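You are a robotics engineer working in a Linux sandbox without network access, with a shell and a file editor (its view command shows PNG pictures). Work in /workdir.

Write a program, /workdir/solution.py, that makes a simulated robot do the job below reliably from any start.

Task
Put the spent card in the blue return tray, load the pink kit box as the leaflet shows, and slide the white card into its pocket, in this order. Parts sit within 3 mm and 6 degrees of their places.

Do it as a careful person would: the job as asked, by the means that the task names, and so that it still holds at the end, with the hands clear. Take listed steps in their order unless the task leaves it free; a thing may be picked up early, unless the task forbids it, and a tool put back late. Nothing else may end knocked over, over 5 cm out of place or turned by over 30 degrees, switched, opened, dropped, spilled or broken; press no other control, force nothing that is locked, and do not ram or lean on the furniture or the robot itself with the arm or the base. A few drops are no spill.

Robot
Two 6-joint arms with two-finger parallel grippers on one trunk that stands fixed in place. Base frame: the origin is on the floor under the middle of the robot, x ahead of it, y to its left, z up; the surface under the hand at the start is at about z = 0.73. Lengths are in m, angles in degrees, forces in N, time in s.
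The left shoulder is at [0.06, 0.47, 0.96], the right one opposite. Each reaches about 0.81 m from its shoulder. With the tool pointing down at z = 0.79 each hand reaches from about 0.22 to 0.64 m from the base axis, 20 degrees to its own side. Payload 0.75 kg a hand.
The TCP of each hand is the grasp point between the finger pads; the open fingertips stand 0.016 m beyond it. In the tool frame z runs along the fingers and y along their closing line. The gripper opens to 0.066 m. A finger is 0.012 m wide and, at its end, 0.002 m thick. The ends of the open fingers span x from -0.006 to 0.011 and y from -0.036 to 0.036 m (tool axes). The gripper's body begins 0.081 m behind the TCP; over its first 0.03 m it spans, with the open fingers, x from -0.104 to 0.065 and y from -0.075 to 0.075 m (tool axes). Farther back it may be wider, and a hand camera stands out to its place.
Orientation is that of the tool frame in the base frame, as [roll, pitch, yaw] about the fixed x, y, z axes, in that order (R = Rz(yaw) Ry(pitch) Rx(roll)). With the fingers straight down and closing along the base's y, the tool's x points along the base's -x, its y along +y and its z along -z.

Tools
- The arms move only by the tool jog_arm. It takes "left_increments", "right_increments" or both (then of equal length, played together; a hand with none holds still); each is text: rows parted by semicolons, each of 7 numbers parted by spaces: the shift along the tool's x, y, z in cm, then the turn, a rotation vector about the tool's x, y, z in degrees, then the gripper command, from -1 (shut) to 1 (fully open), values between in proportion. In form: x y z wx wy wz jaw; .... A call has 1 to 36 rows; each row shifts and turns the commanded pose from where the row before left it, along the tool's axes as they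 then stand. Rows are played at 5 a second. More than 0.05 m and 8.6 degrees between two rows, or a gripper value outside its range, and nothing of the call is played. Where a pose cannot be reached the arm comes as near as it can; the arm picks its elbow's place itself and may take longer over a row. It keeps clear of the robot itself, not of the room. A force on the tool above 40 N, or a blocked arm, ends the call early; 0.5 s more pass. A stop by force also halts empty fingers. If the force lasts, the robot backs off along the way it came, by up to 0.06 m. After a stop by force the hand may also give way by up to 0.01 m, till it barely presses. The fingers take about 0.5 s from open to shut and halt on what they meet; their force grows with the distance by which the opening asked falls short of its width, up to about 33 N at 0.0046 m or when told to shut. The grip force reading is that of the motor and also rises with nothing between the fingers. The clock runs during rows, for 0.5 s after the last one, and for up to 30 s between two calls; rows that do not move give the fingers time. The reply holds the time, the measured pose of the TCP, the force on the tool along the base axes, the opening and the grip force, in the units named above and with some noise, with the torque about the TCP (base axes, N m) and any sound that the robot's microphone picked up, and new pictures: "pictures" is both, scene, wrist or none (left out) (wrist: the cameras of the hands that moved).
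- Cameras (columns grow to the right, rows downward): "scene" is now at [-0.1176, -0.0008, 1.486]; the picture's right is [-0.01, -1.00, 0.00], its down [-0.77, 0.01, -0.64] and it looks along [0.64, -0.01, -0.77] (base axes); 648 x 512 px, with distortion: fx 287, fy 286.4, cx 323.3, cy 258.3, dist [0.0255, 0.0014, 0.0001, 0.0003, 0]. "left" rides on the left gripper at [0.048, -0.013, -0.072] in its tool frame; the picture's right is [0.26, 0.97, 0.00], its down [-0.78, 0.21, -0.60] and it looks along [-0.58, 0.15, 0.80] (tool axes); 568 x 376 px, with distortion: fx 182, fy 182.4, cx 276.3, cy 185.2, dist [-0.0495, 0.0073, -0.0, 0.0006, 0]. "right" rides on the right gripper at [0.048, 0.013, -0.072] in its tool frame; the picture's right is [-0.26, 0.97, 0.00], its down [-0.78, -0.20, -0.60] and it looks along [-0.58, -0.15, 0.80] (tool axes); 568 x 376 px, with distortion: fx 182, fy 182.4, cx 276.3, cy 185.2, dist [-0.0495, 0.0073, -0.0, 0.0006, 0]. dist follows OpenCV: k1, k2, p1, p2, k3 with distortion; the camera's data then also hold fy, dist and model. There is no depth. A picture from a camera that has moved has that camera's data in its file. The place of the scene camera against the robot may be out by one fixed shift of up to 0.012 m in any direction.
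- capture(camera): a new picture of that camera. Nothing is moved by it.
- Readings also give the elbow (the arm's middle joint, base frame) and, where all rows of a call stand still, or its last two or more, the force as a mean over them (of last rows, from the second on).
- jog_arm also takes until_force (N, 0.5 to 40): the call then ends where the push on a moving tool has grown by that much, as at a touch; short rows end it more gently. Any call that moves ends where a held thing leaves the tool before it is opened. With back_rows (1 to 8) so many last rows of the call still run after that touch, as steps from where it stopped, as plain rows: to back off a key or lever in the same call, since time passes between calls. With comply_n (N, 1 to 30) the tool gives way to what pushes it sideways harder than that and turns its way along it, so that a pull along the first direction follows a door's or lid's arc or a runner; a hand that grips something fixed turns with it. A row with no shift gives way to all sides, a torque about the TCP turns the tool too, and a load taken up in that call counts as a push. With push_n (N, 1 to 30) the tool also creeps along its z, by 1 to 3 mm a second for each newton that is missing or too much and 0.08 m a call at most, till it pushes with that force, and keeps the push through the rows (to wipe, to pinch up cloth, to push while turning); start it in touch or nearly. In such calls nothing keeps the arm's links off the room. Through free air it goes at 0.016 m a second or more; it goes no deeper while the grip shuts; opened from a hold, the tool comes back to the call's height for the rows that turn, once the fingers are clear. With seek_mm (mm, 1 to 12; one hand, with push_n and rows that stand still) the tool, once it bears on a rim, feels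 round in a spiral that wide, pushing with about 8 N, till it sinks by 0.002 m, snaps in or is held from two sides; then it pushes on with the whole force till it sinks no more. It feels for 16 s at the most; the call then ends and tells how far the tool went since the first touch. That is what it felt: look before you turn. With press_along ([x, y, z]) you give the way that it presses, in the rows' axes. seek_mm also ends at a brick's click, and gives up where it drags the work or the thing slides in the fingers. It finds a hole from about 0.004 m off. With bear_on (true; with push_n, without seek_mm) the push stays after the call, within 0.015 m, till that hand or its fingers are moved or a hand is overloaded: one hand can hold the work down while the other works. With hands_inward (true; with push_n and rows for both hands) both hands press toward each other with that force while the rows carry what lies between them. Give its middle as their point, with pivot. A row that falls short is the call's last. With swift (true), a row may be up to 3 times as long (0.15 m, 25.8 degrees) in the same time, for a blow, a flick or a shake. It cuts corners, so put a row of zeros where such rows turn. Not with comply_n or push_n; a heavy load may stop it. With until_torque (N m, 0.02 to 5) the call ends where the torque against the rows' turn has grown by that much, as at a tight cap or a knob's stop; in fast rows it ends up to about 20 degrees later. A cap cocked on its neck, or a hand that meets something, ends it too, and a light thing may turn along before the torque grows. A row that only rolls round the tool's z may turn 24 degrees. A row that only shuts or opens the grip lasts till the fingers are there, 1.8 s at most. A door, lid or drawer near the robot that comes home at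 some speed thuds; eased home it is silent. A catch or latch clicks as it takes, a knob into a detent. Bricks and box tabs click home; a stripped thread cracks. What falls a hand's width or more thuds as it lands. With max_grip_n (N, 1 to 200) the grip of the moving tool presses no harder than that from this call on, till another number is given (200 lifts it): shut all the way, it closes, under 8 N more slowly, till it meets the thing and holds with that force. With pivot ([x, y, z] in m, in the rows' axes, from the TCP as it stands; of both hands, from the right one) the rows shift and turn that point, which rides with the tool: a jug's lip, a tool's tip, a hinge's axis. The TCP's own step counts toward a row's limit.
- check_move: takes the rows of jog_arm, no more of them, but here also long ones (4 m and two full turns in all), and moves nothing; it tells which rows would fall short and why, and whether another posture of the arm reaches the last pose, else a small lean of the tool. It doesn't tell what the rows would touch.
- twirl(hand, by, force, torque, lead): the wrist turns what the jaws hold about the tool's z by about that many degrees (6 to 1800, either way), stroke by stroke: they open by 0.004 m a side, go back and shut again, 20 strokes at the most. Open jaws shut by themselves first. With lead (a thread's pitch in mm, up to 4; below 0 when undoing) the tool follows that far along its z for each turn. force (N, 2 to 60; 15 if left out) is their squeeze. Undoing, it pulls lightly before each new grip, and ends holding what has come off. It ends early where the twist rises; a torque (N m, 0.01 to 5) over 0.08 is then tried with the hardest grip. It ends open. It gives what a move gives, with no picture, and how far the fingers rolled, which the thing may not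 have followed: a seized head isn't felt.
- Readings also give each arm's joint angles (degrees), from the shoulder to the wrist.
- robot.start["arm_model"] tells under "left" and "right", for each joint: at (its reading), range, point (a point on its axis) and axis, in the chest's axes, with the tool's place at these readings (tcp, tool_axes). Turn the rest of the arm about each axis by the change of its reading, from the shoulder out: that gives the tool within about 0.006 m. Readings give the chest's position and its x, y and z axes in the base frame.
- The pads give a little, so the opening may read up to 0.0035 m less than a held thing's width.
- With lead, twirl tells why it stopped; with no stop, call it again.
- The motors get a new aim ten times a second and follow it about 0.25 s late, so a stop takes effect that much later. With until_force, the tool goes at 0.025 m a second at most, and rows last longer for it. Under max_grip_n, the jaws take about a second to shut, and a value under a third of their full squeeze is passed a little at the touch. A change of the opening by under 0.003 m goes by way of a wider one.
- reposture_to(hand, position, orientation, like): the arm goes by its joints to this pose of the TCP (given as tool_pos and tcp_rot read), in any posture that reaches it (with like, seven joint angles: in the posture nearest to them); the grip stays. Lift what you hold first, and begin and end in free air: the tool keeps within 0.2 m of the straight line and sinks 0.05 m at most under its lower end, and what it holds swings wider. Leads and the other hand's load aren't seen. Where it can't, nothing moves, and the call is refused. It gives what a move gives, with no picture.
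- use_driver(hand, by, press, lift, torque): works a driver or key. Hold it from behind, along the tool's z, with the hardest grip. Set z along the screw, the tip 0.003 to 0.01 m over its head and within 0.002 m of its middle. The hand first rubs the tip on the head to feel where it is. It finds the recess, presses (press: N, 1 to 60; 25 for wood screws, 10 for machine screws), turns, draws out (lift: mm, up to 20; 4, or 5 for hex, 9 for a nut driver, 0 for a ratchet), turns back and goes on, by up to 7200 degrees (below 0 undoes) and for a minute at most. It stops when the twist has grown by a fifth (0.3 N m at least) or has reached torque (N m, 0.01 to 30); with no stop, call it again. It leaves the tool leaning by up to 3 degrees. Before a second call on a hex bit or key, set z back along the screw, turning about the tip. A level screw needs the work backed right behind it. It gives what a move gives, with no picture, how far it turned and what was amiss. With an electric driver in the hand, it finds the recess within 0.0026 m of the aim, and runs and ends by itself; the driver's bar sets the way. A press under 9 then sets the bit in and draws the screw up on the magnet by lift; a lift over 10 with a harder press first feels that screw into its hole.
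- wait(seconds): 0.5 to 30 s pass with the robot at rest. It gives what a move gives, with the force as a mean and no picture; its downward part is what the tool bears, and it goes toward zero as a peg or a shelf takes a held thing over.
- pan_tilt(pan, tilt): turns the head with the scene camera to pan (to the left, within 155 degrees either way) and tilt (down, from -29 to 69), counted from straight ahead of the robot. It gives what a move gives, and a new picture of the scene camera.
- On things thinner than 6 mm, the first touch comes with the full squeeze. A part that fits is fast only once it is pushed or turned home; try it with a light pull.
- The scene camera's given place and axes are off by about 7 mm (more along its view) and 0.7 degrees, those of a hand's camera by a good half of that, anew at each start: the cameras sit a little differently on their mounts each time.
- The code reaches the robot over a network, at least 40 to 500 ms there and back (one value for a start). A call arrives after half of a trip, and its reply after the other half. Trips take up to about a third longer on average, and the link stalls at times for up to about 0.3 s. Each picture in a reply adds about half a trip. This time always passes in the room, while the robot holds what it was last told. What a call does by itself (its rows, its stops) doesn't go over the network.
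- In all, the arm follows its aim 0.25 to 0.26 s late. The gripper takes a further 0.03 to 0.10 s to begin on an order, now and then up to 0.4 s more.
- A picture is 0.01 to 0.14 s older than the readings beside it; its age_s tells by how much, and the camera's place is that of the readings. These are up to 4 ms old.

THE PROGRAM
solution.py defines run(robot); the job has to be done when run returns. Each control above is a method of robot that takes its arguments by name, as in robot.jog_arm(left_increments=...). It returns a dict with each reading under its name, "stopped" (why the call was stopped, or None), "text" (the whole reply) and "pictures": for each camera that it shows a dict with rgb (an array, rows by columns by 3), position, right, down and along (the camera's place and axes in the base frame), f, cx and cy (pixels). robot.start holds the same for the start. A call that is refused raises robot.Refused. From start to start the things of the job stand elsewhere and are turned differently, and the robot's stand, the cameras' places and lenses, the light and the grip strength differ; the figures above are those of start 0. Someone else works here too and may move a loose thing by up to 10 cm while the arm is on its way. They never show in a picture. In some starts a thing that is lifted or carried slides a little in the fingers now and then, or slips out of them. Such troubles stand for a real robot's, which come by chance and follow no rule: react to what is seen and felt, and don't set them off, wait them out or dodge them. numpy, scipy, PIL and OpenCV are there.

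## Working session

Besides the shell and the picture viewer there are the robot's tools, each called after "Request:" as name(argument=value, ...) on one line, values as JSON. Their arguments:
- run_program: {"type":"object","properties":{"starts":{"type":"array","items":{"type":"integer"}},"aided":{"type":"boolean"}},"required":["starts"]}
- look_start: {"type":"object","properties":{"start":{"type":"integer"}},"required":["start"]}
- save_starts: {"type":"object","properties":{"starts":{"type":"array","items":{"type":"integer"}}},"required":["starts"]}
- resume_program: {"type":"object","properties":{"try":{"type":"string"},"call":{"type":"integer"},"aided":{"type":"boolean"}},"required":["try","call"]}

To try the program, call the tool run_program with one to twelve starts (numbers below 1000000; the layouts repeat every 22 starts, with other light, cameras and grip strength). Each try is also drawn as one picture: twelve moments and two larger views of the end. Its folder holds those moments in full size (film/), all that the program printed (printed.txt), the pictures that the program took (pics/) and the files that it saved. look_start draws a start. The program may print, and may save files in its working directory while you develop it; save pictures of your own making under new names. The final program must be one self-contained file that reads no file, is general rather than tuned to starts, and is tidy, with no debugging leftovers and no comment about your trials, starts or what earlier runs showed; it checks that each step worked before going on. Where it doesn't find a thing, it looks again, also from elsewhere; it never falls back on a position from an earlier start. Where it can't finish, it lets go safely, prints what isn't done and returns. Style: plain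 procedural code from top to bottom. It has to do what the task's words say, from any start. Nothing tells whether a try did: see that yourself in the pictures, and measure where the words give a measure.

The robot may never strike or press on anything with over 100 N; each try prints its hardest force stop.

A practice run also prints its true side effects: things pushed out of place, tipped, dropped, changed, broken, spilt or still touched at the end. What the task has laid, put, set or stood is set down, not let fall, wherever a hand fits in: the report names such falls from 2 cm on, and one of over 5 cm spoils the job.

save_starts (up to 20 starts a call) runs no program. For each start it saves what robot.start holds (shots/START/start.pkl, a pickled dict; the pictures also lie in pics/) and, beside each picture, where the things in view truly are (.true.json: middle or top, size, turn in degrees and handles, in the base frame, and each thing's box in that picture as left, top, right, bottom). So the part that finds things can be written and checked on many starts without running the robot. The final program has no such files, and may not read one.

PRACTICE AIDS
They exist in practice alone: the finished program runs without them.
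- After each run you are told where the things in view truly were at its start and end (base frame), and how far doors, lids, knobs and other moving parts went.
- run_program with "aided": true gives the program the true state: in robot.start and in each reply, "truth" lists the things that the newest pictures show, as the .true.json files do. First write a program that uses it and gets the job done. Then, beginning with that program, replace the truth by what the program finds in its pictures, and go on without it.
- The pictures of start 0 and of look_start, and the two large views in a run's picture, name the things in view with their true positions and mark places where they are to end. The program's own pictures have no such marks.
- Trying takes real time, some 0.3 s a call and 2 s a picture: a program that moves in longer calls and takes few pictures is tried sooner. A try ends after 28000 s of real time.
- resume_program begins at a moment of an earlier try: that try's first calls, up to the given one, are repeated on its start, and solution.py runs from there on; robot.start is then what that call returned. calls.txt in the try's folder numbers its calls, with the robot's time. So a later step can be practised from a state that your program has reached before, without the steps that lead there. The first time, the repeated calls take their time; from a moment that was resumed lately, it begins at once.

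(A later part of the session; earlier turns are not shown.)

```bash
cd /workdir && cat src/10_base.py src/20_edges.py
```

```text
"""Swap the card of the kit box and load the box as its leaflet shows.

Places are 4 x 4 poses in the box's frame: the origin is on the table under the middle of the box,
x points away from the robot, y to the left, z up. Both arms are calibrated against the box with
their own cameras, and every later picture of the box refines that.
"""
import itertools
import math

import cv2
import numpy as np
from scipy.ndimage import gaussian_filter1d
from scipy.sparse.csgraph import dijkstra

DEG = np.pi / 180
SAME = np.eye(4)
HANDS = ("right", "left")
SIDE = {"left": 1, "right": -1}
OTHER = {"left": "right", "right": "left"}

# The arms.
UPPER_ARM = np.array([0.05955, 0, 0.3])
FOREARM, HAND, REACH = 0.3, 0.1997, 0.603
JOINT_LOW = np.array([-130, -80, 12, -168, 8, -170]) * DEG
JOINT_HIGH = np.array([130, 69.5, 165, 168, 122, 170]) * DEG
OPEN = 0.066
PAD = np.array([0.003, 0, 0.008])

# The box.
RIM, FOAM, SLOT_FLOOR = 0.187, 0.1056, 0.074
POCKET = (-0.152, 0, 0.14)
OUTER, RIM_INNER, INNER = (0.1486, 0.198), (0.1364, 0.182), (0.1328, 0.173)
SLOTS = (0.055, -0.055)
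NESTS = {"pin": [(0.07, 0.11), (0, 0.11), (-0.07, 0.11)],
         "stopper": [(0.07, 0), (0, 0), (-0.07, 0)],
         "bump stop": [(0.04, -0.11), (-0.04, -0.11)]}
NEST_FLOOR = {"pin": 0.094, "stopper": 0.097, "bump stop": 0.094}
NEST_RADIUS = {"pin": 0.0158, "stopper": 0.0149, "bump stop": 0.0209}

world = {}
arms = {}
things = []
DICE = np.random.default_rng(0)


class Trouble(Exception):
    """A step did not work."""


# ---------------------------------------------------------------- poses and kinematics

def turn(axis, degrees):
    i, j = {"x": (1, 2), "y": (2, 0), "z": (0, 1)}[axis]
    out = SAME.copy()
    out[i, i] = out[j, j] = math.cos(degrees * DEG)
    out[j, i] = math.sin(degrees * DEG)
    out[i, j] = -out[j, i]
    return out


def shift(x, y, z):
    out = SAME.copy()
    out[:3, 3] = x, y, z
    return out


def twist(v):
    """The pose of a shift and a rotation vector."""
    out = shift(*v[:3])
    out[:3, :3] = cv2.Rodrigues(np.array(v[3:], float))[0]
    return out


def untwist(pose):
    return np.r_[pose[:3, 3], cv2.Rodrigues(np.ascontiguousarray(pose[:3, :3]))[0].ravel()]


def inverse(pose):
    out = SAME.copy()
    out[:3, :3] = pose[:3, :3].T
    out[:3, 3] = -pose[:3, :3].T @ pose[:3, 3]
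    return out


def apply(pose, points):
    return np.asarray(points, float) @ pose[:3, :3].T + pose[:3, 3]


def unit(v):
    return v / (np.linalg.norm(v, axis=-1, keepdims=True) + 1e-12)


def yaw_of(pose):
    return np.arctan2(pose[1, 0], pose[0, 0]) / DEG


def lean_of(pose):
    return np.arccos(np.clip(pose[2, 2], -1, 1)) / DEG


def pointing(heading, tilt):
    """The tool pointing down, then tilted forward along the heading."""
    return turn("z", heading) @ turn("y", 180 - tilt)


def blend(a, b, share):
    out = a @ twist(np.r_[0, 0, 0, untwist(inverse(a) @ b)[3:] * share])
    out[:3, 3] = a[:3, 3] + share * (b[:3, 3] - a[:3, 3])
    return out


def chain(hand, q, root=SAME):
    """The tool's pose and the frames of the six joints at the angles q."""
    a = np.asarray(q) / DEG
    waist = root @ shift(*arms[hand]["shoulder"]) @ turn("z", a[0])
    upper = waist @ turn("y", a[1])
    elbow = upper @ shift(*UPPER_ARM) @ turn("y", a[2] - 90)
    fore = elbow @ shift(FOREARM, 0, 0) @ turn("x", a[3])
    wrist = fore @ turn("y", a[4])
    roll = wrist @ turn("x", a[5])
    return roll @ shift(HAND, 0, 0) @ turn("y", 90), (waist, upper, elbow, fore, wrist, roll)


def joint_twists(frames, about):
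    """How each joint shifts the point `about` and turns it, as columns."""
    axes = np.array([f[:3, k] for f, k in zip(frames, (2, 1, 1, 0, 1, 0))])
    return np.vstack([np.cross(axes, about - np.array([f[:3, 3] for f in frames])).T, axes.T])


def solve_joints(hand, poses):
    """The joint angles of tool poses in the robot's frame; not numbers beyond the arm's reach."""
    x, y, z = np.moveaxis(poses[..., :3, 3] - HAND * poses[..., :3, 2] - arms[hand]["shoulder"], -1, 0)
    upper, crook = np.linalg.norm(UPPER_ARM), np.arctan2(UPPER_ARM[0], UPPER_ARM[2])
    cos_bend = (x * x + y * y + z * z - upper ** 2 - FOREARM ** 2) / (2 * upper * FOREARM)
    bend, waist = np.arccos(np.where(np.abs(cos_bend) <= 1, cos_bend, np.nan)), np.arctan2(y, x)
    lift = np.arctan2(np.hypot(x, y), z) - crook - np.arctan2(FOREARM * np.sin(bend), upper + FOREARM * cos_bend)
    ahead, aside, up = np.moveaxis(poses[..., :3, :3], (-2, -1), (0, 1))
    ahead, aside = ahead * np.cos(waist) + aside * np.sin(waist), aside * np.cos(waist) - ahead * np.sin(waist)
    c, s = np.cos(lift + bend + crook), np.sin(lift + bend + crook)
    ahead, up = ahead * s + up * c, up * s - ahead * c
    return np.stack([waist, lift, bend + crook, np.arctan2(aside[2], -up[2]), np.arccos(np.clip(ahead[2], -1, 1)),
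                     np.arctan2(ahead[1], -ahead[0])], -1)


def root_of(hand):
    return shift(*arms[hand]["cal"][:3]) @ world["base"]


def joint_errors(hand, q):
    cal = arms[hand]["cal"]
    return cal[3:9] + cal[9:15] * np.sin(q) + cal[15:21] * np.cos(q)


def true_chain(hand, q):
    return chain(hand, q + joint_errors(hand, q), root_of(hand))


def tool_of(hand):
    return true_chain(hand, arms[hand]["q"])[0]


def mount_of(hand):
    return twist(arms[hand]["cal"][21:]) @ arms[hand]["mount"]


def postures(hand, poses):
    """The joint readings at which the tool truly is at these poses, and whether they are within the joints' ranges."""
    true = solve_joints(hand, inverse(root_of(hand)) @ poses)
    q = true - joint_errors(hand, true - joint_errors(hand, true))
    return q, ((q > JOINT_LOW) & (q < JOINT_HIGH)).all(-1)


def joints_for(hand, pose):
    q, reached = postures(hand, pose)
    return q if reached else None


def within_reach(hand, pose, reach=REACH):
    """The pose, drawn in toward the shoulder if the arm is too short for it."""
    w = pose[:3, 3] - HAND * pose[:3, 2] - apply(root_of(hand), arms[hand]["shoulder"])
    excess = np.hypot(w[0], w[1]) - np.sqrt(max(reach ** 2 - w[2] ** 2, 0))
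    return shift(*(-max(excess, 0) * unit(w[:2])), 0) @ pose


def heading_to(hand, point):
    w = np.asarray(point[:2]) - apply(root_of(hand), arms[hand]["shoulder"])[:2]
    return np.arctan2(w[1], w[0]) / DEG


# ---------------------------------------------------------------- readings

def read_pose(reply, hand):
    roll, pitch, yaw = reply[hand + "_tcp_rot"]
    return shift(*reply[hand + "_tool_pos"]) @ turn("z", yaw) @ turn("y", pitch) @ turn("x", roll)


def note(reply):
    """Keep a reply's readings. The tool's position is read finer than the joints, so it refines them."""
    for hand in HANDS:
        if hand + "_joint angles" not in reply:
            continue
        q = np.array(reply[hand + "_joint angles"])[[0, 1, 3, 4, 5, 6]] * DEG
        q[[0, 3, 5]] *= -SIDE[hand]
        tool, frames = chain(hand, q)
        jac = joint_twists(frames, tool[:3, 3])[:3]
        miss = np.array(reply[hand + "_tool_pos"]) - tool[:3, 3]
        arms[hand]["q"] = q + jac.T @ np.linalg.solve(jac @ jac.T + 0.03 * np.eye(3), miss)
        arms[hand]["width"] = reply[hand + "_grip_width"]
    return reply


def camera_pose(picture):
    u, _, v = np.linalg.svd(np.column_stack([picture["right"], picture["down"], picture["along"]]))
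    out = shift(*picture["position"])
    out[:3, :3] = u @ v
    return out


def begin(robot):
    start = robot.start
    world.clear()
    world.update(robot=robot, base=np.eye(4), unseen=0.105)
    things.clear()
    for hand in HANDS:
        pose = read_pose(start, hand)
        picture = robot.capture(camera=hand)["pictures"][hand]
        arms[hand] = dict(shoulder=np.array([0.06, 0.47 * SIDE[hand], 0.96]), command=pose, jaw=1.0,
                          mount=inverse(pose) @ camera_pose(picture), cal=np.zeros(27), sights=[], held=None,
                          lag=np.array([[-0.1, -0.2, -0.6, -0.15, 0.3, -0.15], [0.1, 2.1, -0.1, 0.15, 0.55, 0.15]]) * DEG)
    note(start)


# ---------------------------------------------------------------- fitting edge models to pictures

# An edge sample is a row: point, direction, outward normal, kind.
PINK, SLOT, NEST, DARK, BLUE, YELLOW, ANY = range(7)


def segment(a, b, outward, kind, count=None):
    a, b = np.array(a, float), np.array(b, float)
    count = count or max(2, round(np.linalg.norm(b - a) / 0.005))
    share = (np.arange(count)[:, None] + 0.5) / count
    return np.hstack([a + share * (b - a), np.tile([*unit(b - a), *outward, kind], (count, 1))])


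def ring(radius, z, kind, count=28, hexagon=False):
    """A circle, or a hexagon with its corners on the x axis and its flats at that radius."""
    angle = (np.arange(count) + 0.5) * 2 * np.pi / count
    face = (np.floor(angle / (60 * DEG)) + 0.5) * 60 * DEG if hexagon else angle
    reach, zero = radius / np.cos(angle - face), np.zeros(count)
    return np.column_stack([reach * np.cos(angle), reach * np.sin(angle), zero + z, -np.sin(face), np.cos(face),
                            zero, np.cos(face), np.sin(face), zero, zero + kind])


def project(view, points):
    """Pixels of points given in the camera's frame."""
    depth = np.maximum(points[..., 2], 1e-3)
    x, y = points[..., 0] / depth, points[..., 1] / depth
    k1, k2, p1, p2, k3 = view["dist"]
    r = np.minimum(x * x + y * y, 9)
    s = 1 + r * (k1 + r * (k2 + r * k3))
    return np.stack([view["cx"] + view["f"] * (x * s + 2 * p1 * x * y + p2 * (r + 2 * x * x)),
                     view["cy"] + view["fy"] * (y * s + p1 * (r + 2 * y * y) + 2 * p2 * x * y)], -1)


def pixels(view, points):
    return project(view, apply(inverse(view["pose"]), points))


def on_level(view, uv, z):
    """Where the rays through these pixels meet the level z."""
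    matrix = np.array([[view["f"], 0, view["cx"]], [0, view["fy"], view["cy"]], [0, 0, 1]])
    flat = cv2.undistortPoints(np.array(uv, float).reshape(-1, 1, 2), matrix, np.array(view["dist"], float))
    rays = np.column_stack([flat.reshape(-1, 2), np.ones(len(flat))]) @ view["pose"][:3, :3].T
    eye = view["pose"][:3, 3]
    return eye + rays * ((z - eye[2]) / np.minimum(rays[:, 2], -1e-3))[:, None]


def look_up(image, uv):
    uv = uv.astype(np.float32)
    return cv2.remap(image, uv[..., 0], uv[..., 1], cv2.INTER_LINEAR)


def blank(view, mask, points):
    """Blank the outline of a convex solid, given in the camera's frame, in a mask."""
    points = points[points[:, 2] > 0.004]
    if len(points) > 2:
        hull = cv2.convexHull(np.clip(project(view, points), -5000, 5000).round().astype(np.int32))
        cv2.fillConvexPoly(mask, hull, 0)
        cv2.polylines(mask, [hull], True, 0, 2)


def edge_strength(kind, colours, line_width):
    """How well each place along the search lines looks like an edge of that kind."""
    red, green, blue = colours.transpose(2, 0, 1)
    light = colours.mean(2) + 12
    tint = np.ptp(colours, axis=2) / light

    def inside(a, n=5):
        return np.roll(a, n, 1)

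    def outside(a, n=6):
        return np.roll(a, -n, 1)

    def slope(a):
        return gaussian_filter1d(a, 1.6, axis=1, order=1)

    if kind == PINK:
        pink = np.minimum(red - green, 2 * (blue - green) + (red - green) / 4) / light
        plain = (outside(pink) < 0.15) & (outside(tint) < 0.45) & (outside(light) > 37)
        return -slope(red - green) / inside(light) * (inside(pink) > 0.3) * plain / 0.04
    if kind == SLOT:
        half = np.clip(np.round(line_width), 1, 14).astype(int)[:, None]
        at, row, last = np.arange(light.shape[1]), np.arange(len(light))[:, None], light.shape[1] - 1
        total = np.cumsum(light, 1)
        a, b = np.clip(at - half, 1, last), np.clip(at + half, 0, last)
        middle = (total[row, b] - total[row, a - 1]) / (b - a + 1)
        a, b = np.clip(at - half - 3, 0, last), np.clip(at + half + 3, 0, last)
        banks = (light[row, a] + light[row, b]) / 2
        even = (np.abs(light[row, a] - light[row, b]) < 0.4 * banks) & (tint[row, a] < 0.45) & (tint[row, b] < 0.45)
        return (1 - middle / banks) * even / 0.18
    if kind == NEST:
        return slope(light) / outside(light, 4) * (outside(tint, 4) < 0.45) * (inside(tint, 4) < 0.55) / 0.012
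    if kind == DARK:
        return slope(light) / (inside(light) + 8) * (inside(light, 9) < 125) / 0.05
    if kind == BLUE:
        return -slope(blue - red) / inside(light) * (inside(blue - red) > 0.4 * inside(light)) / 0.04
    if kind == YELLOW:
        return -slope(green - blue) / inside(light) * (inside(green - blue) > 0.25 * inside(light)) / 0.025
    return np.sqrt((slope(colours) ** 2).mean(2)) / (inside(light, 3) + outside(light, 3)) * 2 / 0.015


def drawn(view, pose, edges):
    """The edge samples that fall in the picture, with their pixels, outward normals and pixels per metre across."""
    relative = inverse(view["pose"]) @ pose
    points = apply(relative, edges[:, :3])
    uv = project(view, points)
    along = project(view, apply(relative, edges[:, :3] + 1e-4 * edges[:, 3:6])) - uv
    out = project(view, apply(relative, edges[:, :3] + 1e-4 * edges[:, 6:9])) - uv
    normal = unit(along[:, ::-1] * [1, -1])
    scale = (normal * out).sum(1) * 1e4
    normal *= np.sign(scale)[:, None]
    seen = (points[:, 2] > 0.02) & (np.hypot(points[:, 0], points[:, 1]) < 2.3 * points[:, 2])
    if seen.any():
        seen &= look_up(view["free"], np.stack([uv - 2 * normal, uv + 2 * normal], 1)).min(1) > 0.99
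    return edges[seen], uv[seen], normal[seen], np.abs(scale[seen])


def find_edges(view, pose, edges, reach):
    """Search across each visible edge sample. Gives those found, where, their normals, and how many were visible."""
    edges, uv, normal, scale = drawn(view, pose, edges)
    if not len(edges):
        return edges, uv, normal, 0
    steps = np.arange(-np.ceil(reach) - 8, np.ceil(reach) + 8.1, 0.5)
    lines = uv[:, None] + steps[:, None] * normal[:, None]
    colours = sum(look_up(view["image"], lines + k * normal[:, None, ::-1] * [1, -1]) for k in (-1, 0, 1)) / 3
    free = look_up(view["free"], lines) > 0.99
    strength = np.zeros(free.shape)
    for kind in np.unique(edges[:, 9]):
        rows = edges[:, 9] == kind
        strength[rows] = edge_strength(kind, colours[rows], scale[rows] * 0.005)
    strength = np.maximum(strength, 0) * (free & np.roll(free, 3, 1) & np.roll(free, -3, 1))
    before, after = np.roll(strength, 1, 1), np.roll(strength, -1, 1)
    peaks = (strength > 1) & (strength >= before) & (strength >= after) & (np.abs(steps) <= reach)
    merit = peaks * np.sqrt(strength) * (1 - 0.5 * (steps / reach) ** 2)
    best, row = merit.argmax(1), np.arange(len(edges))
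    a, b, c = before[row, best], strength[row, best], after[row, best]
    offset = steps[best] + 0.25 * (a - c) / np.minimum(a - 2 * b + c, -1e-6)
    found = merit[row, best] > 0
    return edges[found], (uv + offset[:, None] * normal)[found], normal[found], len(edges)


def fit(views, model, guess, spread, reaches, start=None):
    """Fit a model's edges to pictures, from a guess with this spread (columns of shifts and turns in its own axes).

    model(eye, reach) gives the edges seen from a point of its own frame.
    Gives the pose, what the pictures tell of it (an information matrix), and the number and share of edges that fit.
    """
    pose, prior = guess if start is None else start, np.linalg.inv(spread @ spread.T)
    for reach in reaches:
        matches = [find_edges(v, pose, model(apply(inverse(pose), v["pose"][:3, 3]), reach), reach) for v in views]
        width = max(reach * 0.45, 1.0)
        for _ in range(3):
            misses, slopes = [], []
            for view, (edges, uv, normal, _) in zip(views, matches):
                relative = inverse(view["pose"]) @ pose
                points = apply(relative, edges[:, :3])
                nudged = project(view, points + 1e-5 * np.vstack([np.zeros(3), relative[:3, :3].T])[:, None])
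                across = ((nudged - uv) * normal).sum(2)
                slope = (across[1:] - across[0]).T * 1e5
                misses.append(across[0])
                slopes.append(np.hstack([slope, np.cross(edges[:, :3], slope)]))
            miss, slope = np.concatenate(misses), np.vstack(slopes)
            weight = 1 / (1 + (miss / width) ** 2) ** 2 / width ** 2
            info = slope.T @ (slope * weight[:, None])
            pull = slope.T @ (weight * miss) + prior @ untwist(inverse(guess) @ pose)
            pose = pose @ twist(-np.linalg.solve(info + prior, pull))
    good = int((np.abs(miss) < 0.9).sum())
    return dict(pose=pose, info=info, good=good, share=good / max(sum(m[3] for m in matches), 1))


def spread_of(mm, degrees, frame=np.eye(4)):
    """A spread along and about the axes of a frame, which is given in the model's own frame."""
    axes = frame[:3, :3]
    carried = np.block([[axes, np.cross(frame[:3, 3], axes.T).T], [np.zeros((3, 3)), axes]])
    return carried * np.r_[np.broadcast_to(mm, 3) * 1e-3, np.broadcast_to(degrees, 3) * DEG]


def box_edges(eye, reach):
    """The edges of the rim and the insert that show from this point."""
    edges = []
    for s in (1, -1):
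        if s * eye[0] < OUTER[0] - 0.005 and eye[2] > RIM:
            edges.append(segment((s * OUTER[0], -0.18, RIM), (s * OUTER[0], 0.18, RIM), (s, 0, 1), PINK))
        if s * eye[1] < OUTER[1] - 0.005 and eye[2] > RIM:
            edges.append(segment((-0.13, s * OUTER[1], RIM), (0.13, s * OUTER[1], RIM), (0, s, 1), PINK))
        if (s * eye[0] - RIM_INNER[0]) * np.sign(eye[2] - RIM) > 0.005:
            edges.append(segment((s * RIM_INNER[0], -0.17, RIM), (s * RIM_INNER[0], 0.17, RIM), (-s, 0, 1), PINK))
        if s * eye[0] < INNER[0] - 0.02:
            edges.append(segment((s * INNER[0], -0.165, FOAM), (s * INNER[0], 0.165, FOAM), (-s, 0, 0), PINK))
        if s * eye[1] < INNER[1] - 0.005:
            edges.append(segment((-0.125, s * INNER[1], FOAM), (0.125, s * INNER[1], FOAM), (0, -s, 0), PINK))
    edges += [segment((-0.125, y, FOAM), (0.125, y, FOAM), (0, 1, 0), SLOT) for y in SLOTS]
    if reach < 5:
        for kind, places in NESTS.items():
            rim = ring(NEST_RADIUS[kind], FOAM, NEST, 24, kind == "stopper")
            edges += [rim + np.r_[place, np.zeros(8)] for place in places]
    edges = np.vstack(edges)
    rays = eye - edges[:, :3]
    at_rim = edges[:, :3] + rays * np.clip((RIM - edges[:, 2]) / np.maximum(rays[:, 2], 1e-6), 0, 1)[:, None]
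    return edges[(edges[:, 2] > FOAM + 0.01) | (np.abs(at_rim[:, :2]) < np.array(RIM_INNER) - 0.003).all(1)]


def finger_solids(width):
    """Both fingers as convex solids in the tool's frame."""
    blade = [(8, 0, 15), (-1.5, 0, 15), (8, 2.2, 15), (-1.5, 2.2, 15), (18.2, 4, -35), (18.2, 23.2, -35),
             (-22.7, 5.3, -45), (-22.7, 23.2, -45)]
    heel = [(x, y, z) for y in (5, 23.5) for x, z in ((18.2, -35), (26, -43), (29, -50), (28, -56), (22, -62),
                                                     (20, -75), (-20, -75), (-27, -57), (-22.7, -45))]
    return [(np.array(solid) * 1e-3 + [0, width / 2, 0]) * [1, s, 1] for s in (1, -1) for solid in (blade, heel)]


def finger_edges(eye, reach):
    """The outline of the open fingers, in the tool's frame."""
    edges = []
    for s in (1, -1):
        a, b, c, o, p = (np.array([(8, -0.2, 15.1), (-1.4, -0.4, 15.3), (-22.7, 5.3, -45), (8, 2.2, 15),
                                   (18.2, 23.2, -35)]) * 1e-3 + [0, OPEN / 2, 0]) * [1, s, 1]
        edges += [segment(b, c, (-1, -s, 0), DARK, 30)[2:], segment(a, b, (0, -s, 1), DARK, 8)[1:-1],
                  segment(o, p, (1, s, 0), DARK, 30)[1:27 if s * eye[1] < 0 else 18]]
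    return np.vstack(edges)


# ---------------------------------------------------------------- looking and calibrating

CAL_SPREAD = np.r_[0.015, 0.015, 0.004, np.array([2, 1, 1, 3, 3, 4] + [0.5] * 12) * DEG, [0.004] * 3, [0.35 * DEG] * 3]


def as_view(picture, pose):
    image = picture["rgb"].astype(np.float32)
    free = np.zeros(image.shape[:2], np.float32)
    free[2:-2, 2:-2] = 1
    return dict(picture, image=image, free=free, pose=pose)


def calibrate(hand):
    """Find the arm's joint errors, its place and its camera's mount from all it has seen of box and fingers."""
    arm = arms[hand]
    for _ in range(3):
        normal, pull = np.diag(1 / CAL_SPREAD ** 2), -arm["cal"] / CAL_SPREAD ** 2
        for age, sight in enumerate(reversed(arm["sights"])):
            slope, info = np.zeros((6, 27)), sight["info"]
            if sight["q"] is None:
                camera = mount_of(hand)
                slope[:, 21:] = np.eye(6)
            else:
                tool, frames = true_chain(hand, sight["q"])
                camera, joints = tool @ mount_of(hand), joint_twists(frames, np.zeros(3))
                slope[:3, :3] = np.eye(3)
                slope[:, 3:21] = np.hstack([joints, joints * np.sin(sight["q"]), joints * np.cos(sight["q"])])
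                slope[:3, 21:24] = slope[3:, 24:] = tool[:3, :3]
                slope[:3, 24:] = np.cross(tool[:3, 3], tool[:3, :3].T).T
                play = joints @ joints.T * ((0.02 if age == 0 else 0.07) * DEG) ** 2
                info = info @ np.linalg.inv(np.eye(6) + play @ info)
            miss = untwist(sight["camera"] @ inverse(camera))
            if arm.get("settled"):
                info = info / (1 + miss @ info @ miss / 60)
            normal += slope.T @ info @ slope
            pull += slope.T @ info @ miss
        arm["cal"] = arm["cal"] + np.linalg.solve(normal, pull)


def blank_arm(view, hand):
    tool, frames = true_chain(hand, arms[hand]["q"])
    solids = [(tool, solid) for solid in finger_solids(arms[hand]["width"]) + [skin(*b, 1) for b in BODY_BLOCKS]]
    for frame, solid in solids + [(tool @ mount_of(hand), LENS), (frames[4], WRIST), (frames[3], FORE), (frames[1], UPPER)]:
        blank(view, view["free"], apply(inverse(view["pose"]) @ frame, solid))


def hand_view(hand):
    """A picture from a hand's camera, with its fingers and the other arm blanked."""
    picture = note(world["robot"].capture(camera=hand))["pictures"][hand]
    view = as_view(picture, tool_of(hand) @ mount_of(hand))
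    for solid in finger_solids(arms[hand]["width"]):
        blank(view, view["free"], apply(inverse(mount_of(hand)), solid))
    blank_arm(view, OTHER[hand])
    return dict(view, hand=hand, q=arms[hand]["q"])


def sight_fingers(hand, view):
    """Find where the camera sits on the hand from the outline of the open fingers."""
    own = as_view(view, mount_of(hand))
    starts = [np.zeros(3)] + [0.006 * s * axis for s in (1, -1) for axis in np.eye(3)]
    fits = [fit([own], finger_edges, shift(*s), spread_of(6, 0.3), (16, 11, 7, 4, 2.5, 2)) for s in starts]
    best = max(fits, key=lambda f: f["good"])
    if best["share"] > 0.6:
        arms[hand]["sights"].append(dict(q=None, camera=inverse(best["pose"]) @ own["pose"], info=best["info"]))
        calibrate(hand)
    return best["share"] > 0.6


def without(view, covers):
    """The view with these things blanked."""
    free = view["free"].copy()
    for thing in covers:
        blank(view, free, apply(inverse(view["pose"]) @ pose_of(thing), corners(size_of(thing)) * 1.1))
    return dict(view, free=free)


def fit_box(view, rough):
    """Fit the box to a picture; from several guesses if its place there is only roughly known."""
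    view = without(view, [t for t in things if t["at"] != "rest" or t["kind"] == "spent card"])
    if not rough:
        return fit([view], box_edges, np.eye(4), spread_of(20, 4), (8, 4, 2.5, 2))
    fits = []
    for x, y in ((0, 0), (0.03, 0), (-0.03, 0), (0, 0.03), (0, -0.03)):
        fits.append(fit([view], box_edges, shift(x, y, 0), spread_of(25, 3), (34, 26, 18, 11, 7, 4, 2.5, 2)))
        if fits[-1]["share"] > 0.72:
            break
    return max(fits, key=lambda f: f["good"])


def sight_box(hand, view, rough=False):
    """Refine the arm's calibration, and the view's pose, if the box shows in the view."""
    found = fit_box(view, rough)
    usable = found["share"] > 0.5 and found["good"] > (150 if rough else 60)
    if usable:
        arms[hand]["sights"].append(dict(q=view["q"], camera=inverse(found["pose"]) @ view["pose"], info=found["info"]))
        calibrate(hand)
        #DBG before = view["pose"]
        view["pose"] = true_chain(hand, view["q"])[0] @ mount_of(hand)
        #DBG tip = apply(inverse(mount_of(hand)), PAD); seen = apply(arms[hand]["sights"][-1]["camera"], tip); world['res'] = (found["good"], round(found["share"], 2), (apply(before, tip) - seen) * 1e3, (apply(view["pose"], tip) - seen) * 1e3)
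    #DBG else: world['res'] = ('nobox', found["good"], round(found["share"], 2))
    return usable


def look(camera):
    if camera == "scene":
        return head_view()
    view = hand_view(camera)
    sight_box(camera, view)
    return view


def find_box():
    """Find the box with the head's camera, which fixes the frame that all else is given in."""
    for pan, tilt in ((0, 50), (15, 45), (-15, 55)):
        picture = note(world["robot"].pan_tilt(pan=pan, tilt=tilt))["pictures"]["scene"]
        view = as_view(picture, camera_pose(picture))
        red, green, blue = view["image"].transpose(2, 0, 1)
        pink = np.minimum(red - green, 2 * (blue - green) + (red - green) / 4) > 0.3 * (view["image"].mean(2) + 12)
        count, labels, stats, _ = cv2.connectedComponentsWithStats(cv2.erode(pink.astype(np.uint8), np.ones((2, 2))))
        if count < 2:
            continue
        rows, columns = np.nonzero(labels == 1 + stats[1:, cv2.CC_STAT_AREA].argmax())
        table = 0.73
        outline = on_level(view, np.column_stack([columns, rows]), table + RIM)
        guess = shift(np.percentile(outline[:, 0], 99.5) - OUTER[0], np.percentile(outline[:, 1], [0.5, 99.5]).mean(), table)
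        fits = [fit([view], box_edges, guess @ shift(x, 0, 0) @ turn("z", yaw), spread_of(20, (1, 1, 6)), (9, 6, 4, 2.5, 2))
                for x in (0, -0.02) for yaw in (0, 8, -8)]
        found = max(fits, key=lambda f: f["good"])
        if found["share"] > 0.5:
            world["base"] = inverse(shift(*found["pose"][:2, 3], table) @ turn("z", yaw_of(found["pose"])))
            world["head"] = inverse(found["pose"]) @ view["pose"]
            return dict(view, pose=world["head"])
    raise Trouble("the kit box is not in sight")


def head_view():
    view = as_view(note(world["robot"].capture(camera="scene"))["pictures"]["scene"], world["head"])
    for hand in HANDS:
        blank_arm(view, hand)
    return view
```

```bash
cd /workdir && cat src/30_motion.py
```

```text
# ---------------------------------------------------------------- things and clearance

# A thing's own frame is at the middle of its foot. Plates are long in x and thin in y.
SIZES = {"pin": (0.03, 0.03, 0.05), "stopper": (0.031, 0.027, 0.034), "bump stop": (0.04, 0.04, 0.046),
         "divider": (0.262, 0.003, 0.096), "spent card": (0.21, 0.001, 0.074), "white card": (0.21, 0.001, 0.074),
         "tray": (0.235, 0.11, 0.045), "stand": (0.17, 0.15, 0.03)}
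# The parts are stacks of round pieces: radius, foot, top. A stopper's first piece is a hexagon.
PIECES = {"pin": [(0.015, 0, 0.007), (0.01, 0.007, 0.05)], "stopper": [(0.0135, 0, 0.012), (0.0118, 0.012, 0.034)],
          "bump stop": [(0.02, 0, 0.03), (0.004, 0.03, 0.046)]}


def size_of(thing):
    return np.array(SIZES[thing["kind"]])


def pose_of(thing):
    return tool_of(thing["hand"]) @ thing["pose"] if thing["at"] == "hand" else thing["pose"]


def middle_of(thing):
    return apply(pose_of(thing), size_of(thing) * (0, 0, 0.5))


def count_of(kind):
    return sum(thing["kind"] == kind for thing in things)


def add(kind, pose):
    things.append(dict(kind=kind, pose=pose, at="rest"))
    return things[-1]


def lose(thing):
    """Strike a thing that is no longer where it was, and note where to begin the search for it."""
    world["lost at"] = middle_of(thing)
    things[:] = [t for t in things if t is not thing]
    for arm in arms.values():
        if arm["held"] is thing:
            arm["held"] = None


def corners(size):
    return np.array(list(itertools.product((-0.5, 0.5), (-0.5, 0.5), (0, 1)))) * size


def skin(low, high, step=0.012):
    """Points all over the faces of a block."""
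    grid = np.array(list(itertools.product(*[np.linspace(a, b, int(np.ceil((b - a) / step)) + 1) for a, b in zip(low, high)])))
    return grid[(np.isclose(grid, low) | np.isclose(grid, high)).any(1)]


def block(low, high, pose=SAME):
    low, high = np.array(low, float), np.array(high, float)
    return inverse(pose @ shift(*(low + high) / 2)), (high - low) / 2


BODY_BLOCKS = [((-0.02, -0.074, -0.1), (0.02, 0.074, -0.08)), ((-0.03, -0.035, -0.1), (0.032, 0.035, -0.085)),
               ((-0.04, -0.02, -0.135), (0.015, 0.02, -0.1)), ((-0.11, -0.022, -0.137), (-0.04, 0.022, -0.096))]
BODY = np.vstack([skin(*b) for b in BODY_BLOCKS])
WRIST = skin((-0.025, -0.033, -0.035), (0.07, 0.033, 0.035), 0.02)
FORE = np.vstack([skin((-0.11, -0.033, -0.035), (0, 0.033, 0.03), 0.025), skin((-0.3, -0.02, -0.02), (-0.11, 0.02, 0.02), 0.04)])
UPPER = skin((-0.04, -0.05, 0), (0.09, 0.05, 0.34), 1)
LENS = skin((-0.009, -0.009, -0.018), (0.009, 0.009, 0), 0.009)
FINGER = np.array([(x, y, z) for z in np.r_[0.016:-0.076:-0.0065] for x in
                   np.linspace(np.interp(-z, (-0.016, 0.055, 0.076), (-0.002, -0.027, -0.02)),
                               np.interp(-z, (-0.016, 0.035, 0.05, 0.062, 0.076), (0.009, 0.018, 0.03, 0.023, 0.02)), 3)
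                   for y in (np.interp(-z, (-0.016, 0.06), (0, 0.006)), np.interp(-z, (-0.016, 0.035), (0.002, 0.0235)))])


def stacked(blocks):
    return np.array([b[0] for b in blocks]), np.array([b[1] for b in blocks])


def box_walls():
    return [block(*b, half) for half in (np.eye(4), turn("z", 180)) for b in (
        ((INNER[0], -OUTER[1], 0), (OUTER[0], OUTER[1], RIM)), ((-OUTER[0], RIM_INNER[1], 0), (OUTER[0], OUTER[1], RIM)),
        ((-OUTER[0], INNER[1], 0), (OUTER[0], OUTER[1], RIM - 0.012)))]


def fixtures():
    """The table with what may stand on it unseen, the box on its track, the leaflet and the robot's own plate."""
    return box_walls() + [
        block((-1, -2, -1), (1, 2, world["unseen"])), block((-0.195, -0.215, 0), (0.2, 0.215, 0.042)),
        block((-0.17, -0.205, 0), (0.17, 0.205, 0.07)), block((-0.14, -0.19, 0), (0.14, 0.19, FOAM)),
        block((-0.16, -0.114, 0.133), (-0.148, 0.114, 0.182)), block((0.19, -0.23, 0), (0.5, 0.23, 0.6)),
        block((-1, -1, 0), (0.17, 1, 0.86), world["base"])]


def blocks_of(thing, pose):
    x, y, z = size_of(thing) * (0.5, 0.5, 1)
    if thing["kind"] == "tray":
        return [block(*b, pose @ half) for half in (np.eye(4), turn("z", 180))
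                for b in (((x - 0.006, -y, 0), (x, y, z)), ((-x, y - 0.006, 0), (x, y, z)))]
    if thing["kind"] in NESTS:
        return [block((-0.9 * r, -0.9 * r, low), (0.9 * r, 0.9 * r, high), pose) for r, low, high in PIECES[thing["kind"]]]
    return [block((-x, -y, 0), (x, y, z), pose)]


def arm_blocks(hand):
    tool, frames = true_chain(hand, arms[hand]["q"])
    return [block(*b, tool) for b in BODY_BLOCKS] + [
        block((-0.03, -0.057, -0.08), (0.065, 0.057, 0.016), tool), block(WRIST.min(0), WRIST.max(0), frames[4]),
        block(FORE.min(0), FORE.max(0), frames[3])]


def obstacles(hand, but=()):
    """All that an arm and what it holds must keep clear of; with no hand named, all but the arms."""
    blocks = fixtures() + (arm_blocks(OTHER[hand]) if hand else [])
    for thing in things:
        if not (hand and thing is arms[hand]["held"]) and not any(thing is t for t in but):
            blocks += blocks_of(thing, pose_of(thing))
    return stacked(blocks)


def distance(points, blocks, most=0.06):
    """The least distance between points and blocks, up to a limit; below zero where they overlap."""
    frames, halves = blocks
    points = np.ascontiguousarray(points.T)
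    low, high = points.min(1), points.max(1)
    away = np.abs(frames[:, :3, :3] @ (low + high) / 2 + frames[:, :3, 3]) - halves
    near = (away - np.abs(frames[:, :3, :3]) @ (high - low) / 2).max(1) < most
    if not near.any():
        return most
    gap = np.abs(frames[near, :3, :3] @ points + frames[near, :3, 3:]) - halves[near, :, None]
    deepest = gap.max(1).min()
    return deepest if deepest < 0 else min(np.sqrt(np.square(np.maximum(gap, 0)).sum(1).min()), most)


def clearance(hand, q, width, blocks, load=None, nimble=1, least=0.06):
    """How near the arm comes to the blocks at these joint readings, if nearer than least.

    load are points that ride with the tool; the fingers' distance counts nimble times.
    """
    if q is None:
        return -1.0
    tool, frames = true_chain(hand, q)
    finger = FINGER + [0, width / 2, 0]
    groups = [apply(tool, np.vstack([finger, finger * [1, -1, 1]])),
              apply(tool, np.vstack([BODY, apply(mount_of(hand), LENS)])),
              np.vstack([apply(frames[4], WRIST), apply(frames[3], FORE)])]
    for points, factor in zip(groups + ([] if load is None else [apply(tool, load)]), (nimble, 1, 1, 1)):
        least = min(least, distance(points, blocks, least / factor) * factor)
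        if least < 0:
            break
    return least


def load_of(hand):
    held = arms[hand]["held"]
    if held is None:
        return None
    x, y, z = size_of(held) * (0.5, 0.5, 1)
    return apply(held["pose"], skin((-x, -y, 0), (x, y, z)))


# ---------------------------------------------------------------- moving

def play(hand, commands, rest=0):
    """Send the arm through these joint commands."""
    arm, rows = arms[hand], []
    pose = arm["command"]
    for q in commands:
        goal = chain(hand, q)[0]
        step = untwist(inverse(pose) @ goal)
        count = int(max(np.linalg.norm(step[:3]) / 0.045, np.linalg.norm(step[3:]) / (8 * DEG))) + 1
        for k in range(count):
            after = blend(pose, goal, 1 / (count - k))
            rows.append(untwist(inverse(pose) @ after) * np.repeat([100, 1 / DEG], 3))
            pose = after
    rows += [np.zeros(6)] * rest
    for k in range(0, len(rows), 36):
        text = "; ".join(" ".join(f"{v:.5f}" for v in (*row, arm["jaw"])) for row in rows[k:k + 36])
        reply = note(world["robot"].jog_arm(**{hand + "_increments": text}))
        if reply["stopped"]:
            for each in HANDS:
                arms[each]["command"] = read_pose(reply, each)
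                if "left the tool" in reply["stopped"] and f"({each} hand)" in reply["stopped"] and arms[each]["held"]:
                    lose(arms[each]["held"])
            raise Trouble(f"the {hand} arm stopped: {reply['stopped']}")
    arm["command"] = pose


def commanded(hand):
    q = solve_joints(hand, arms[hand]["command"])
    return arms[hand]["q"] if np.isnan(q).any() else q


def lag_scale(q):
    """The shoulder's friction grows with the arm's reach."""
    reach = UPPER_ARM[0] * np.cos(q[1]) + UPPER_ARM[2] * np.sin(q[1]) + FOREARM * np.sin(q[1] + q[2])
    return np.array([1, max(reach / 0.5, 0.4), 1, 1, 1, 1])


def follow(hand, path, rest=0, free=True):
    """Go through these joint readings. Friction makes each joint trail its command, so the command leads by as much.

    A move through free air also tells how far the joints trail.
    """
    arm = arms[hand]
    command, last, commands, way = commanded(hand), arm["q"], [], np.zeros(6)
    lag = arm["lag"] + np.array([0, 0.4 * DEG, 0, 0, 0, 0]) * (arm["held"] is not None and "card" not in arm["held"]["kind"])
    for q in path:
        moving = np.abs(q - last) > 0.07 * DEG
        way = np.where(moving, np.sign(q - last), way)
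        command = np.where(moving, q - np.where(way > 0, *lag) * lag_scale(q), command)
        command[2] = max(command[2], JOINT_LOW[2] - DEG)
        last = np.where(moving, q, last)
        commands.append(command)
    play(hand, commands, rest)
    if free:
        surprise = np.clip(arm["q"] - last, -DEG, DEG) * (way != 0) / lag_scale(arm["q"])
        shares = np.full((2, 6), 0.55)
        shares[:, 1] = (0.6, 0) if way[1] > 0 else (0, 0.7)
        arm["lag"] = arm["lag"] + shares * surprise


def straight(hand, start, goal, step):
    """The joint readings along a straight line of the tool, or None if it leaves the arm's range."""
    move = untwist(inverse(start) @ goal)
    count = int(max(np.linalg.norm(move[:3]) / step, np.linalg.norm(move[3:]) / (step * 200 * DEG))) + 1
    path = [joints_for(hand, within_reach(hand, blend(start, goal, (k + 1) / count), REACH + 0.002)) for k in range(count)]
    return None if any(q is None for q in path) else path


def glide(hand, goal, step=0.008, rest=1, free=True):
    """Move the tool along a straight line, by so much a row."""
    path = straight(hand, tool_of(hand), goal, step)
    if path is None:
        raise Trouble(f"the {hand} arm does not reach")
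    follow(hand, path, rest, free)


def settle(hand, goal, tolerance=0.001, point=PAD, tries=4):
    """Correct the pose till these points of the tool are within the tolerance of where they should be."""
    for attempt in range(tries + 1):
        miss = (apply(tool_of(hand), point) - apply(goal, point)) * [1, 1, 0.3]
        #DBG dbg('    settle', miss.ravel() * 1e3)
        if np.linalg.norm(miss, axis=-1).max() < tolerance:
            return True
        if attempt < tries:
            glide(hand, goal, rest=int(np.abs(miss).max() > 0.003))
    return False


def rise(hand, height):
    """Lift the tool straight up."""
    goal = shift(0, 0, height) @ tool_of(hand)
    for _ in range(3):
        if goal[2, 3] - tool_of(hand)[2, 3] > 0.3 * height:
            glide(hand, goal, free=False)
            goal = shift(0, 0, 0.15 * height) @ goal


def span(a, b):
    """Roughly how far the hand's parts move between two postures."""
    return np.linalg.norm((b - a) * (0.65, 0.65, 0.5, 0.2, 0.22, 0.16), axis=-1)


def sweep(a, b, step=0.04):
    count = int(span(a, b) / step) + 1
    return [a + (b - a) * (k + 1) / count for k in range(count)]


def ways_out(hand, pose):
    """Postures a little way back and up from a pose."""
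    found = []
    for back, up in itertools.product((0, 0.03, 0.07), (0, 0.015, 0.04, 0.08, 0.13, 0.2)):
        q = joints_for(hand, within_reach(hand, shift(0, 0, up) @ pose @ shift(0, 0, -back), REACH - 0.002))
        if q is not None and q[4] > 14 * DEG and back + up:
            found.append(q)
    return found


def route(hand, end, blocks, margin):
    """The shortest way to a posture through a roadmap, with this margin wherever the two ends leave room for it."""
    arm = arms[hand]
    load, width = load_of(hand), max(arm["width"], (arm["jaw"] + 1) / 2 * OPEN)
    ends = np.array([arm["q"], end])
    room = np.array([clearance(hand, q, width, blocks, load) for q in ends])

    def spare(q):
        gap = clearance(hand, q, width, blocks, load)
        return gap if gap >= min(margin, *(room * 0.7 - 0.001 - 0.3 * np.maximum(-room, 0) + 0.1 * span(ends, q))) else None

    def walk(a, b):
        if any(spare(a + (b - a) * share) is None for share in (0.5, 0.25, 0.75)):
            return None
        share, path, length = 0, [a], span(a, b) + 1e-9
        while share < 1:
            gap = spare(path[-1])
            if gap is None:
                return None
            share = min(share + np.clip(min(gap, 0.015 + span(ends, path[-1]).min() / 2), 0.01, 0.045) / length, 1)
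            path.append(a + (b - a) * share)
        return path[1:]

    shares = DICE.random((70, 1)) + DICE.normal(size=(70, 6)) * 0.25
    aloft = ends[0] + np.clip(shares, 0, 1) * (ends[1] - ends[0]) + DICE.normal(size=(70, 6)) * 10 * DEG
    aloft[:, 1] -= DICE.random(70) * 55 * DEG
    aloft[:, 2] += DICE.random(70) * 35 * DEG
    nodes = ways_out(hand, tool_of(hand)) + ways_out(hand, true_chain(hand, end)[0]) + list(np.clip(aloft, JOINT_LOW + 10 * DEG, JOINT_HIGH - 5 * DEG))
    nodes = np.array(list(ends) + [q for q in nodes if spare(q) is not None])
    cost, legs = span(nodes[:, None], nodes) + 0.01, {}
    for _ in range(600):
        after = dijkstra(cost, indices=1, return_predecessors=True)[1]
        if after[0] < 0:
            break
        a, path = 0, []
        while a != 1:
            b = after[a]
            if (a, b) not in legs:
                legs[a, b] = walk(nodes[a], nodes[b])
            if legs[a, b] is None:
                cost[a, b] = cost[b, a] = np.inf
                break
            a, path = b, path + legs[a, b]
        else:
            return path
    return None


def travel(hand, goal, but=()):
    """Go to a pose by a way that keeps well clear of everything."""
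    end = joints_for(hand, goal)
    if end is None:
        raise Trouble(f"the {hand} arm does not reach")
    for margin in (0.028, 0.018, 0.01):
        path = route(hand, end, obstacles(hand, but), margin)
        if path is not None:
            return follow(hand, path, rest=2)
    raise Trouble(f"the {hand} arm finds no clear way")


def grip(hand, width, rest=4):
    """Open or shut the fingers to this width."""
    arms[hand]["jaw"] = float(np.clip(2 * width / OPEN - 1, -1, 1))
    play(hand, [], rest)


def home_pose(hand):
    return world["base"] @ shift(0.33, 0.5 * SIDE[hand], 1.08) @ pointing(0, 0)


def go_home(hand):
    if np.linalg.norm(tool_of(hand)[:3, 3] - home_pose(hand)[:3, 3]) > 0.03:
        travel(hand, home_pose(hand))


def get_ready():
    """Clear the head's view, find the box, and calibrate both arms on it."""
    for hand in HANDS:
        follow(hand, sweep(arms[hand]["q"], joints_for(hand, home_pose(hand))), rest=1)
    find_box()
    for hand in HANDS:
        s, seen, fingers = SIDE[hand], 0, 0
        for x, y, z, swing, tilt, roll in ((-0.1, 0.08, 0.29, 0, 0, 0), (-0.12, 0.12, 0.28, 0, -12, 50),
                                           (-0.16, 0.02, 0.28, -35, 22, -25), (-0.05, 0.08, 0.27, 35, 25, 20),
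                                           (-0.02, 0.03, 0.26, 0, 40, 0), (-0.1, 0.16, 0.27, 10, 5, -45)):
            pose = shift(x, s * y, z) @ pointing(heading_to(hand, (x, s * y)) + s * swing, tilt) @ turn("z", s * roll)
            travel(hand, within_reach(hand, pose, 0.59))
            view = hand_view(hand)
            if fingers < 2:
                fingers += sight_fingers(hand, view)
                view["pose"] = tool_of(hand) @ mount_of(hand)
            seen += sight_box(hand, view, rough=seen < 3)
        if seen < 4 or not fingers:
            raise Trouble(f"the {hand} camera does not make out the box")
        arms[hand]["settled"] = True
        calibrate(hand)
        go_home(hand)
```

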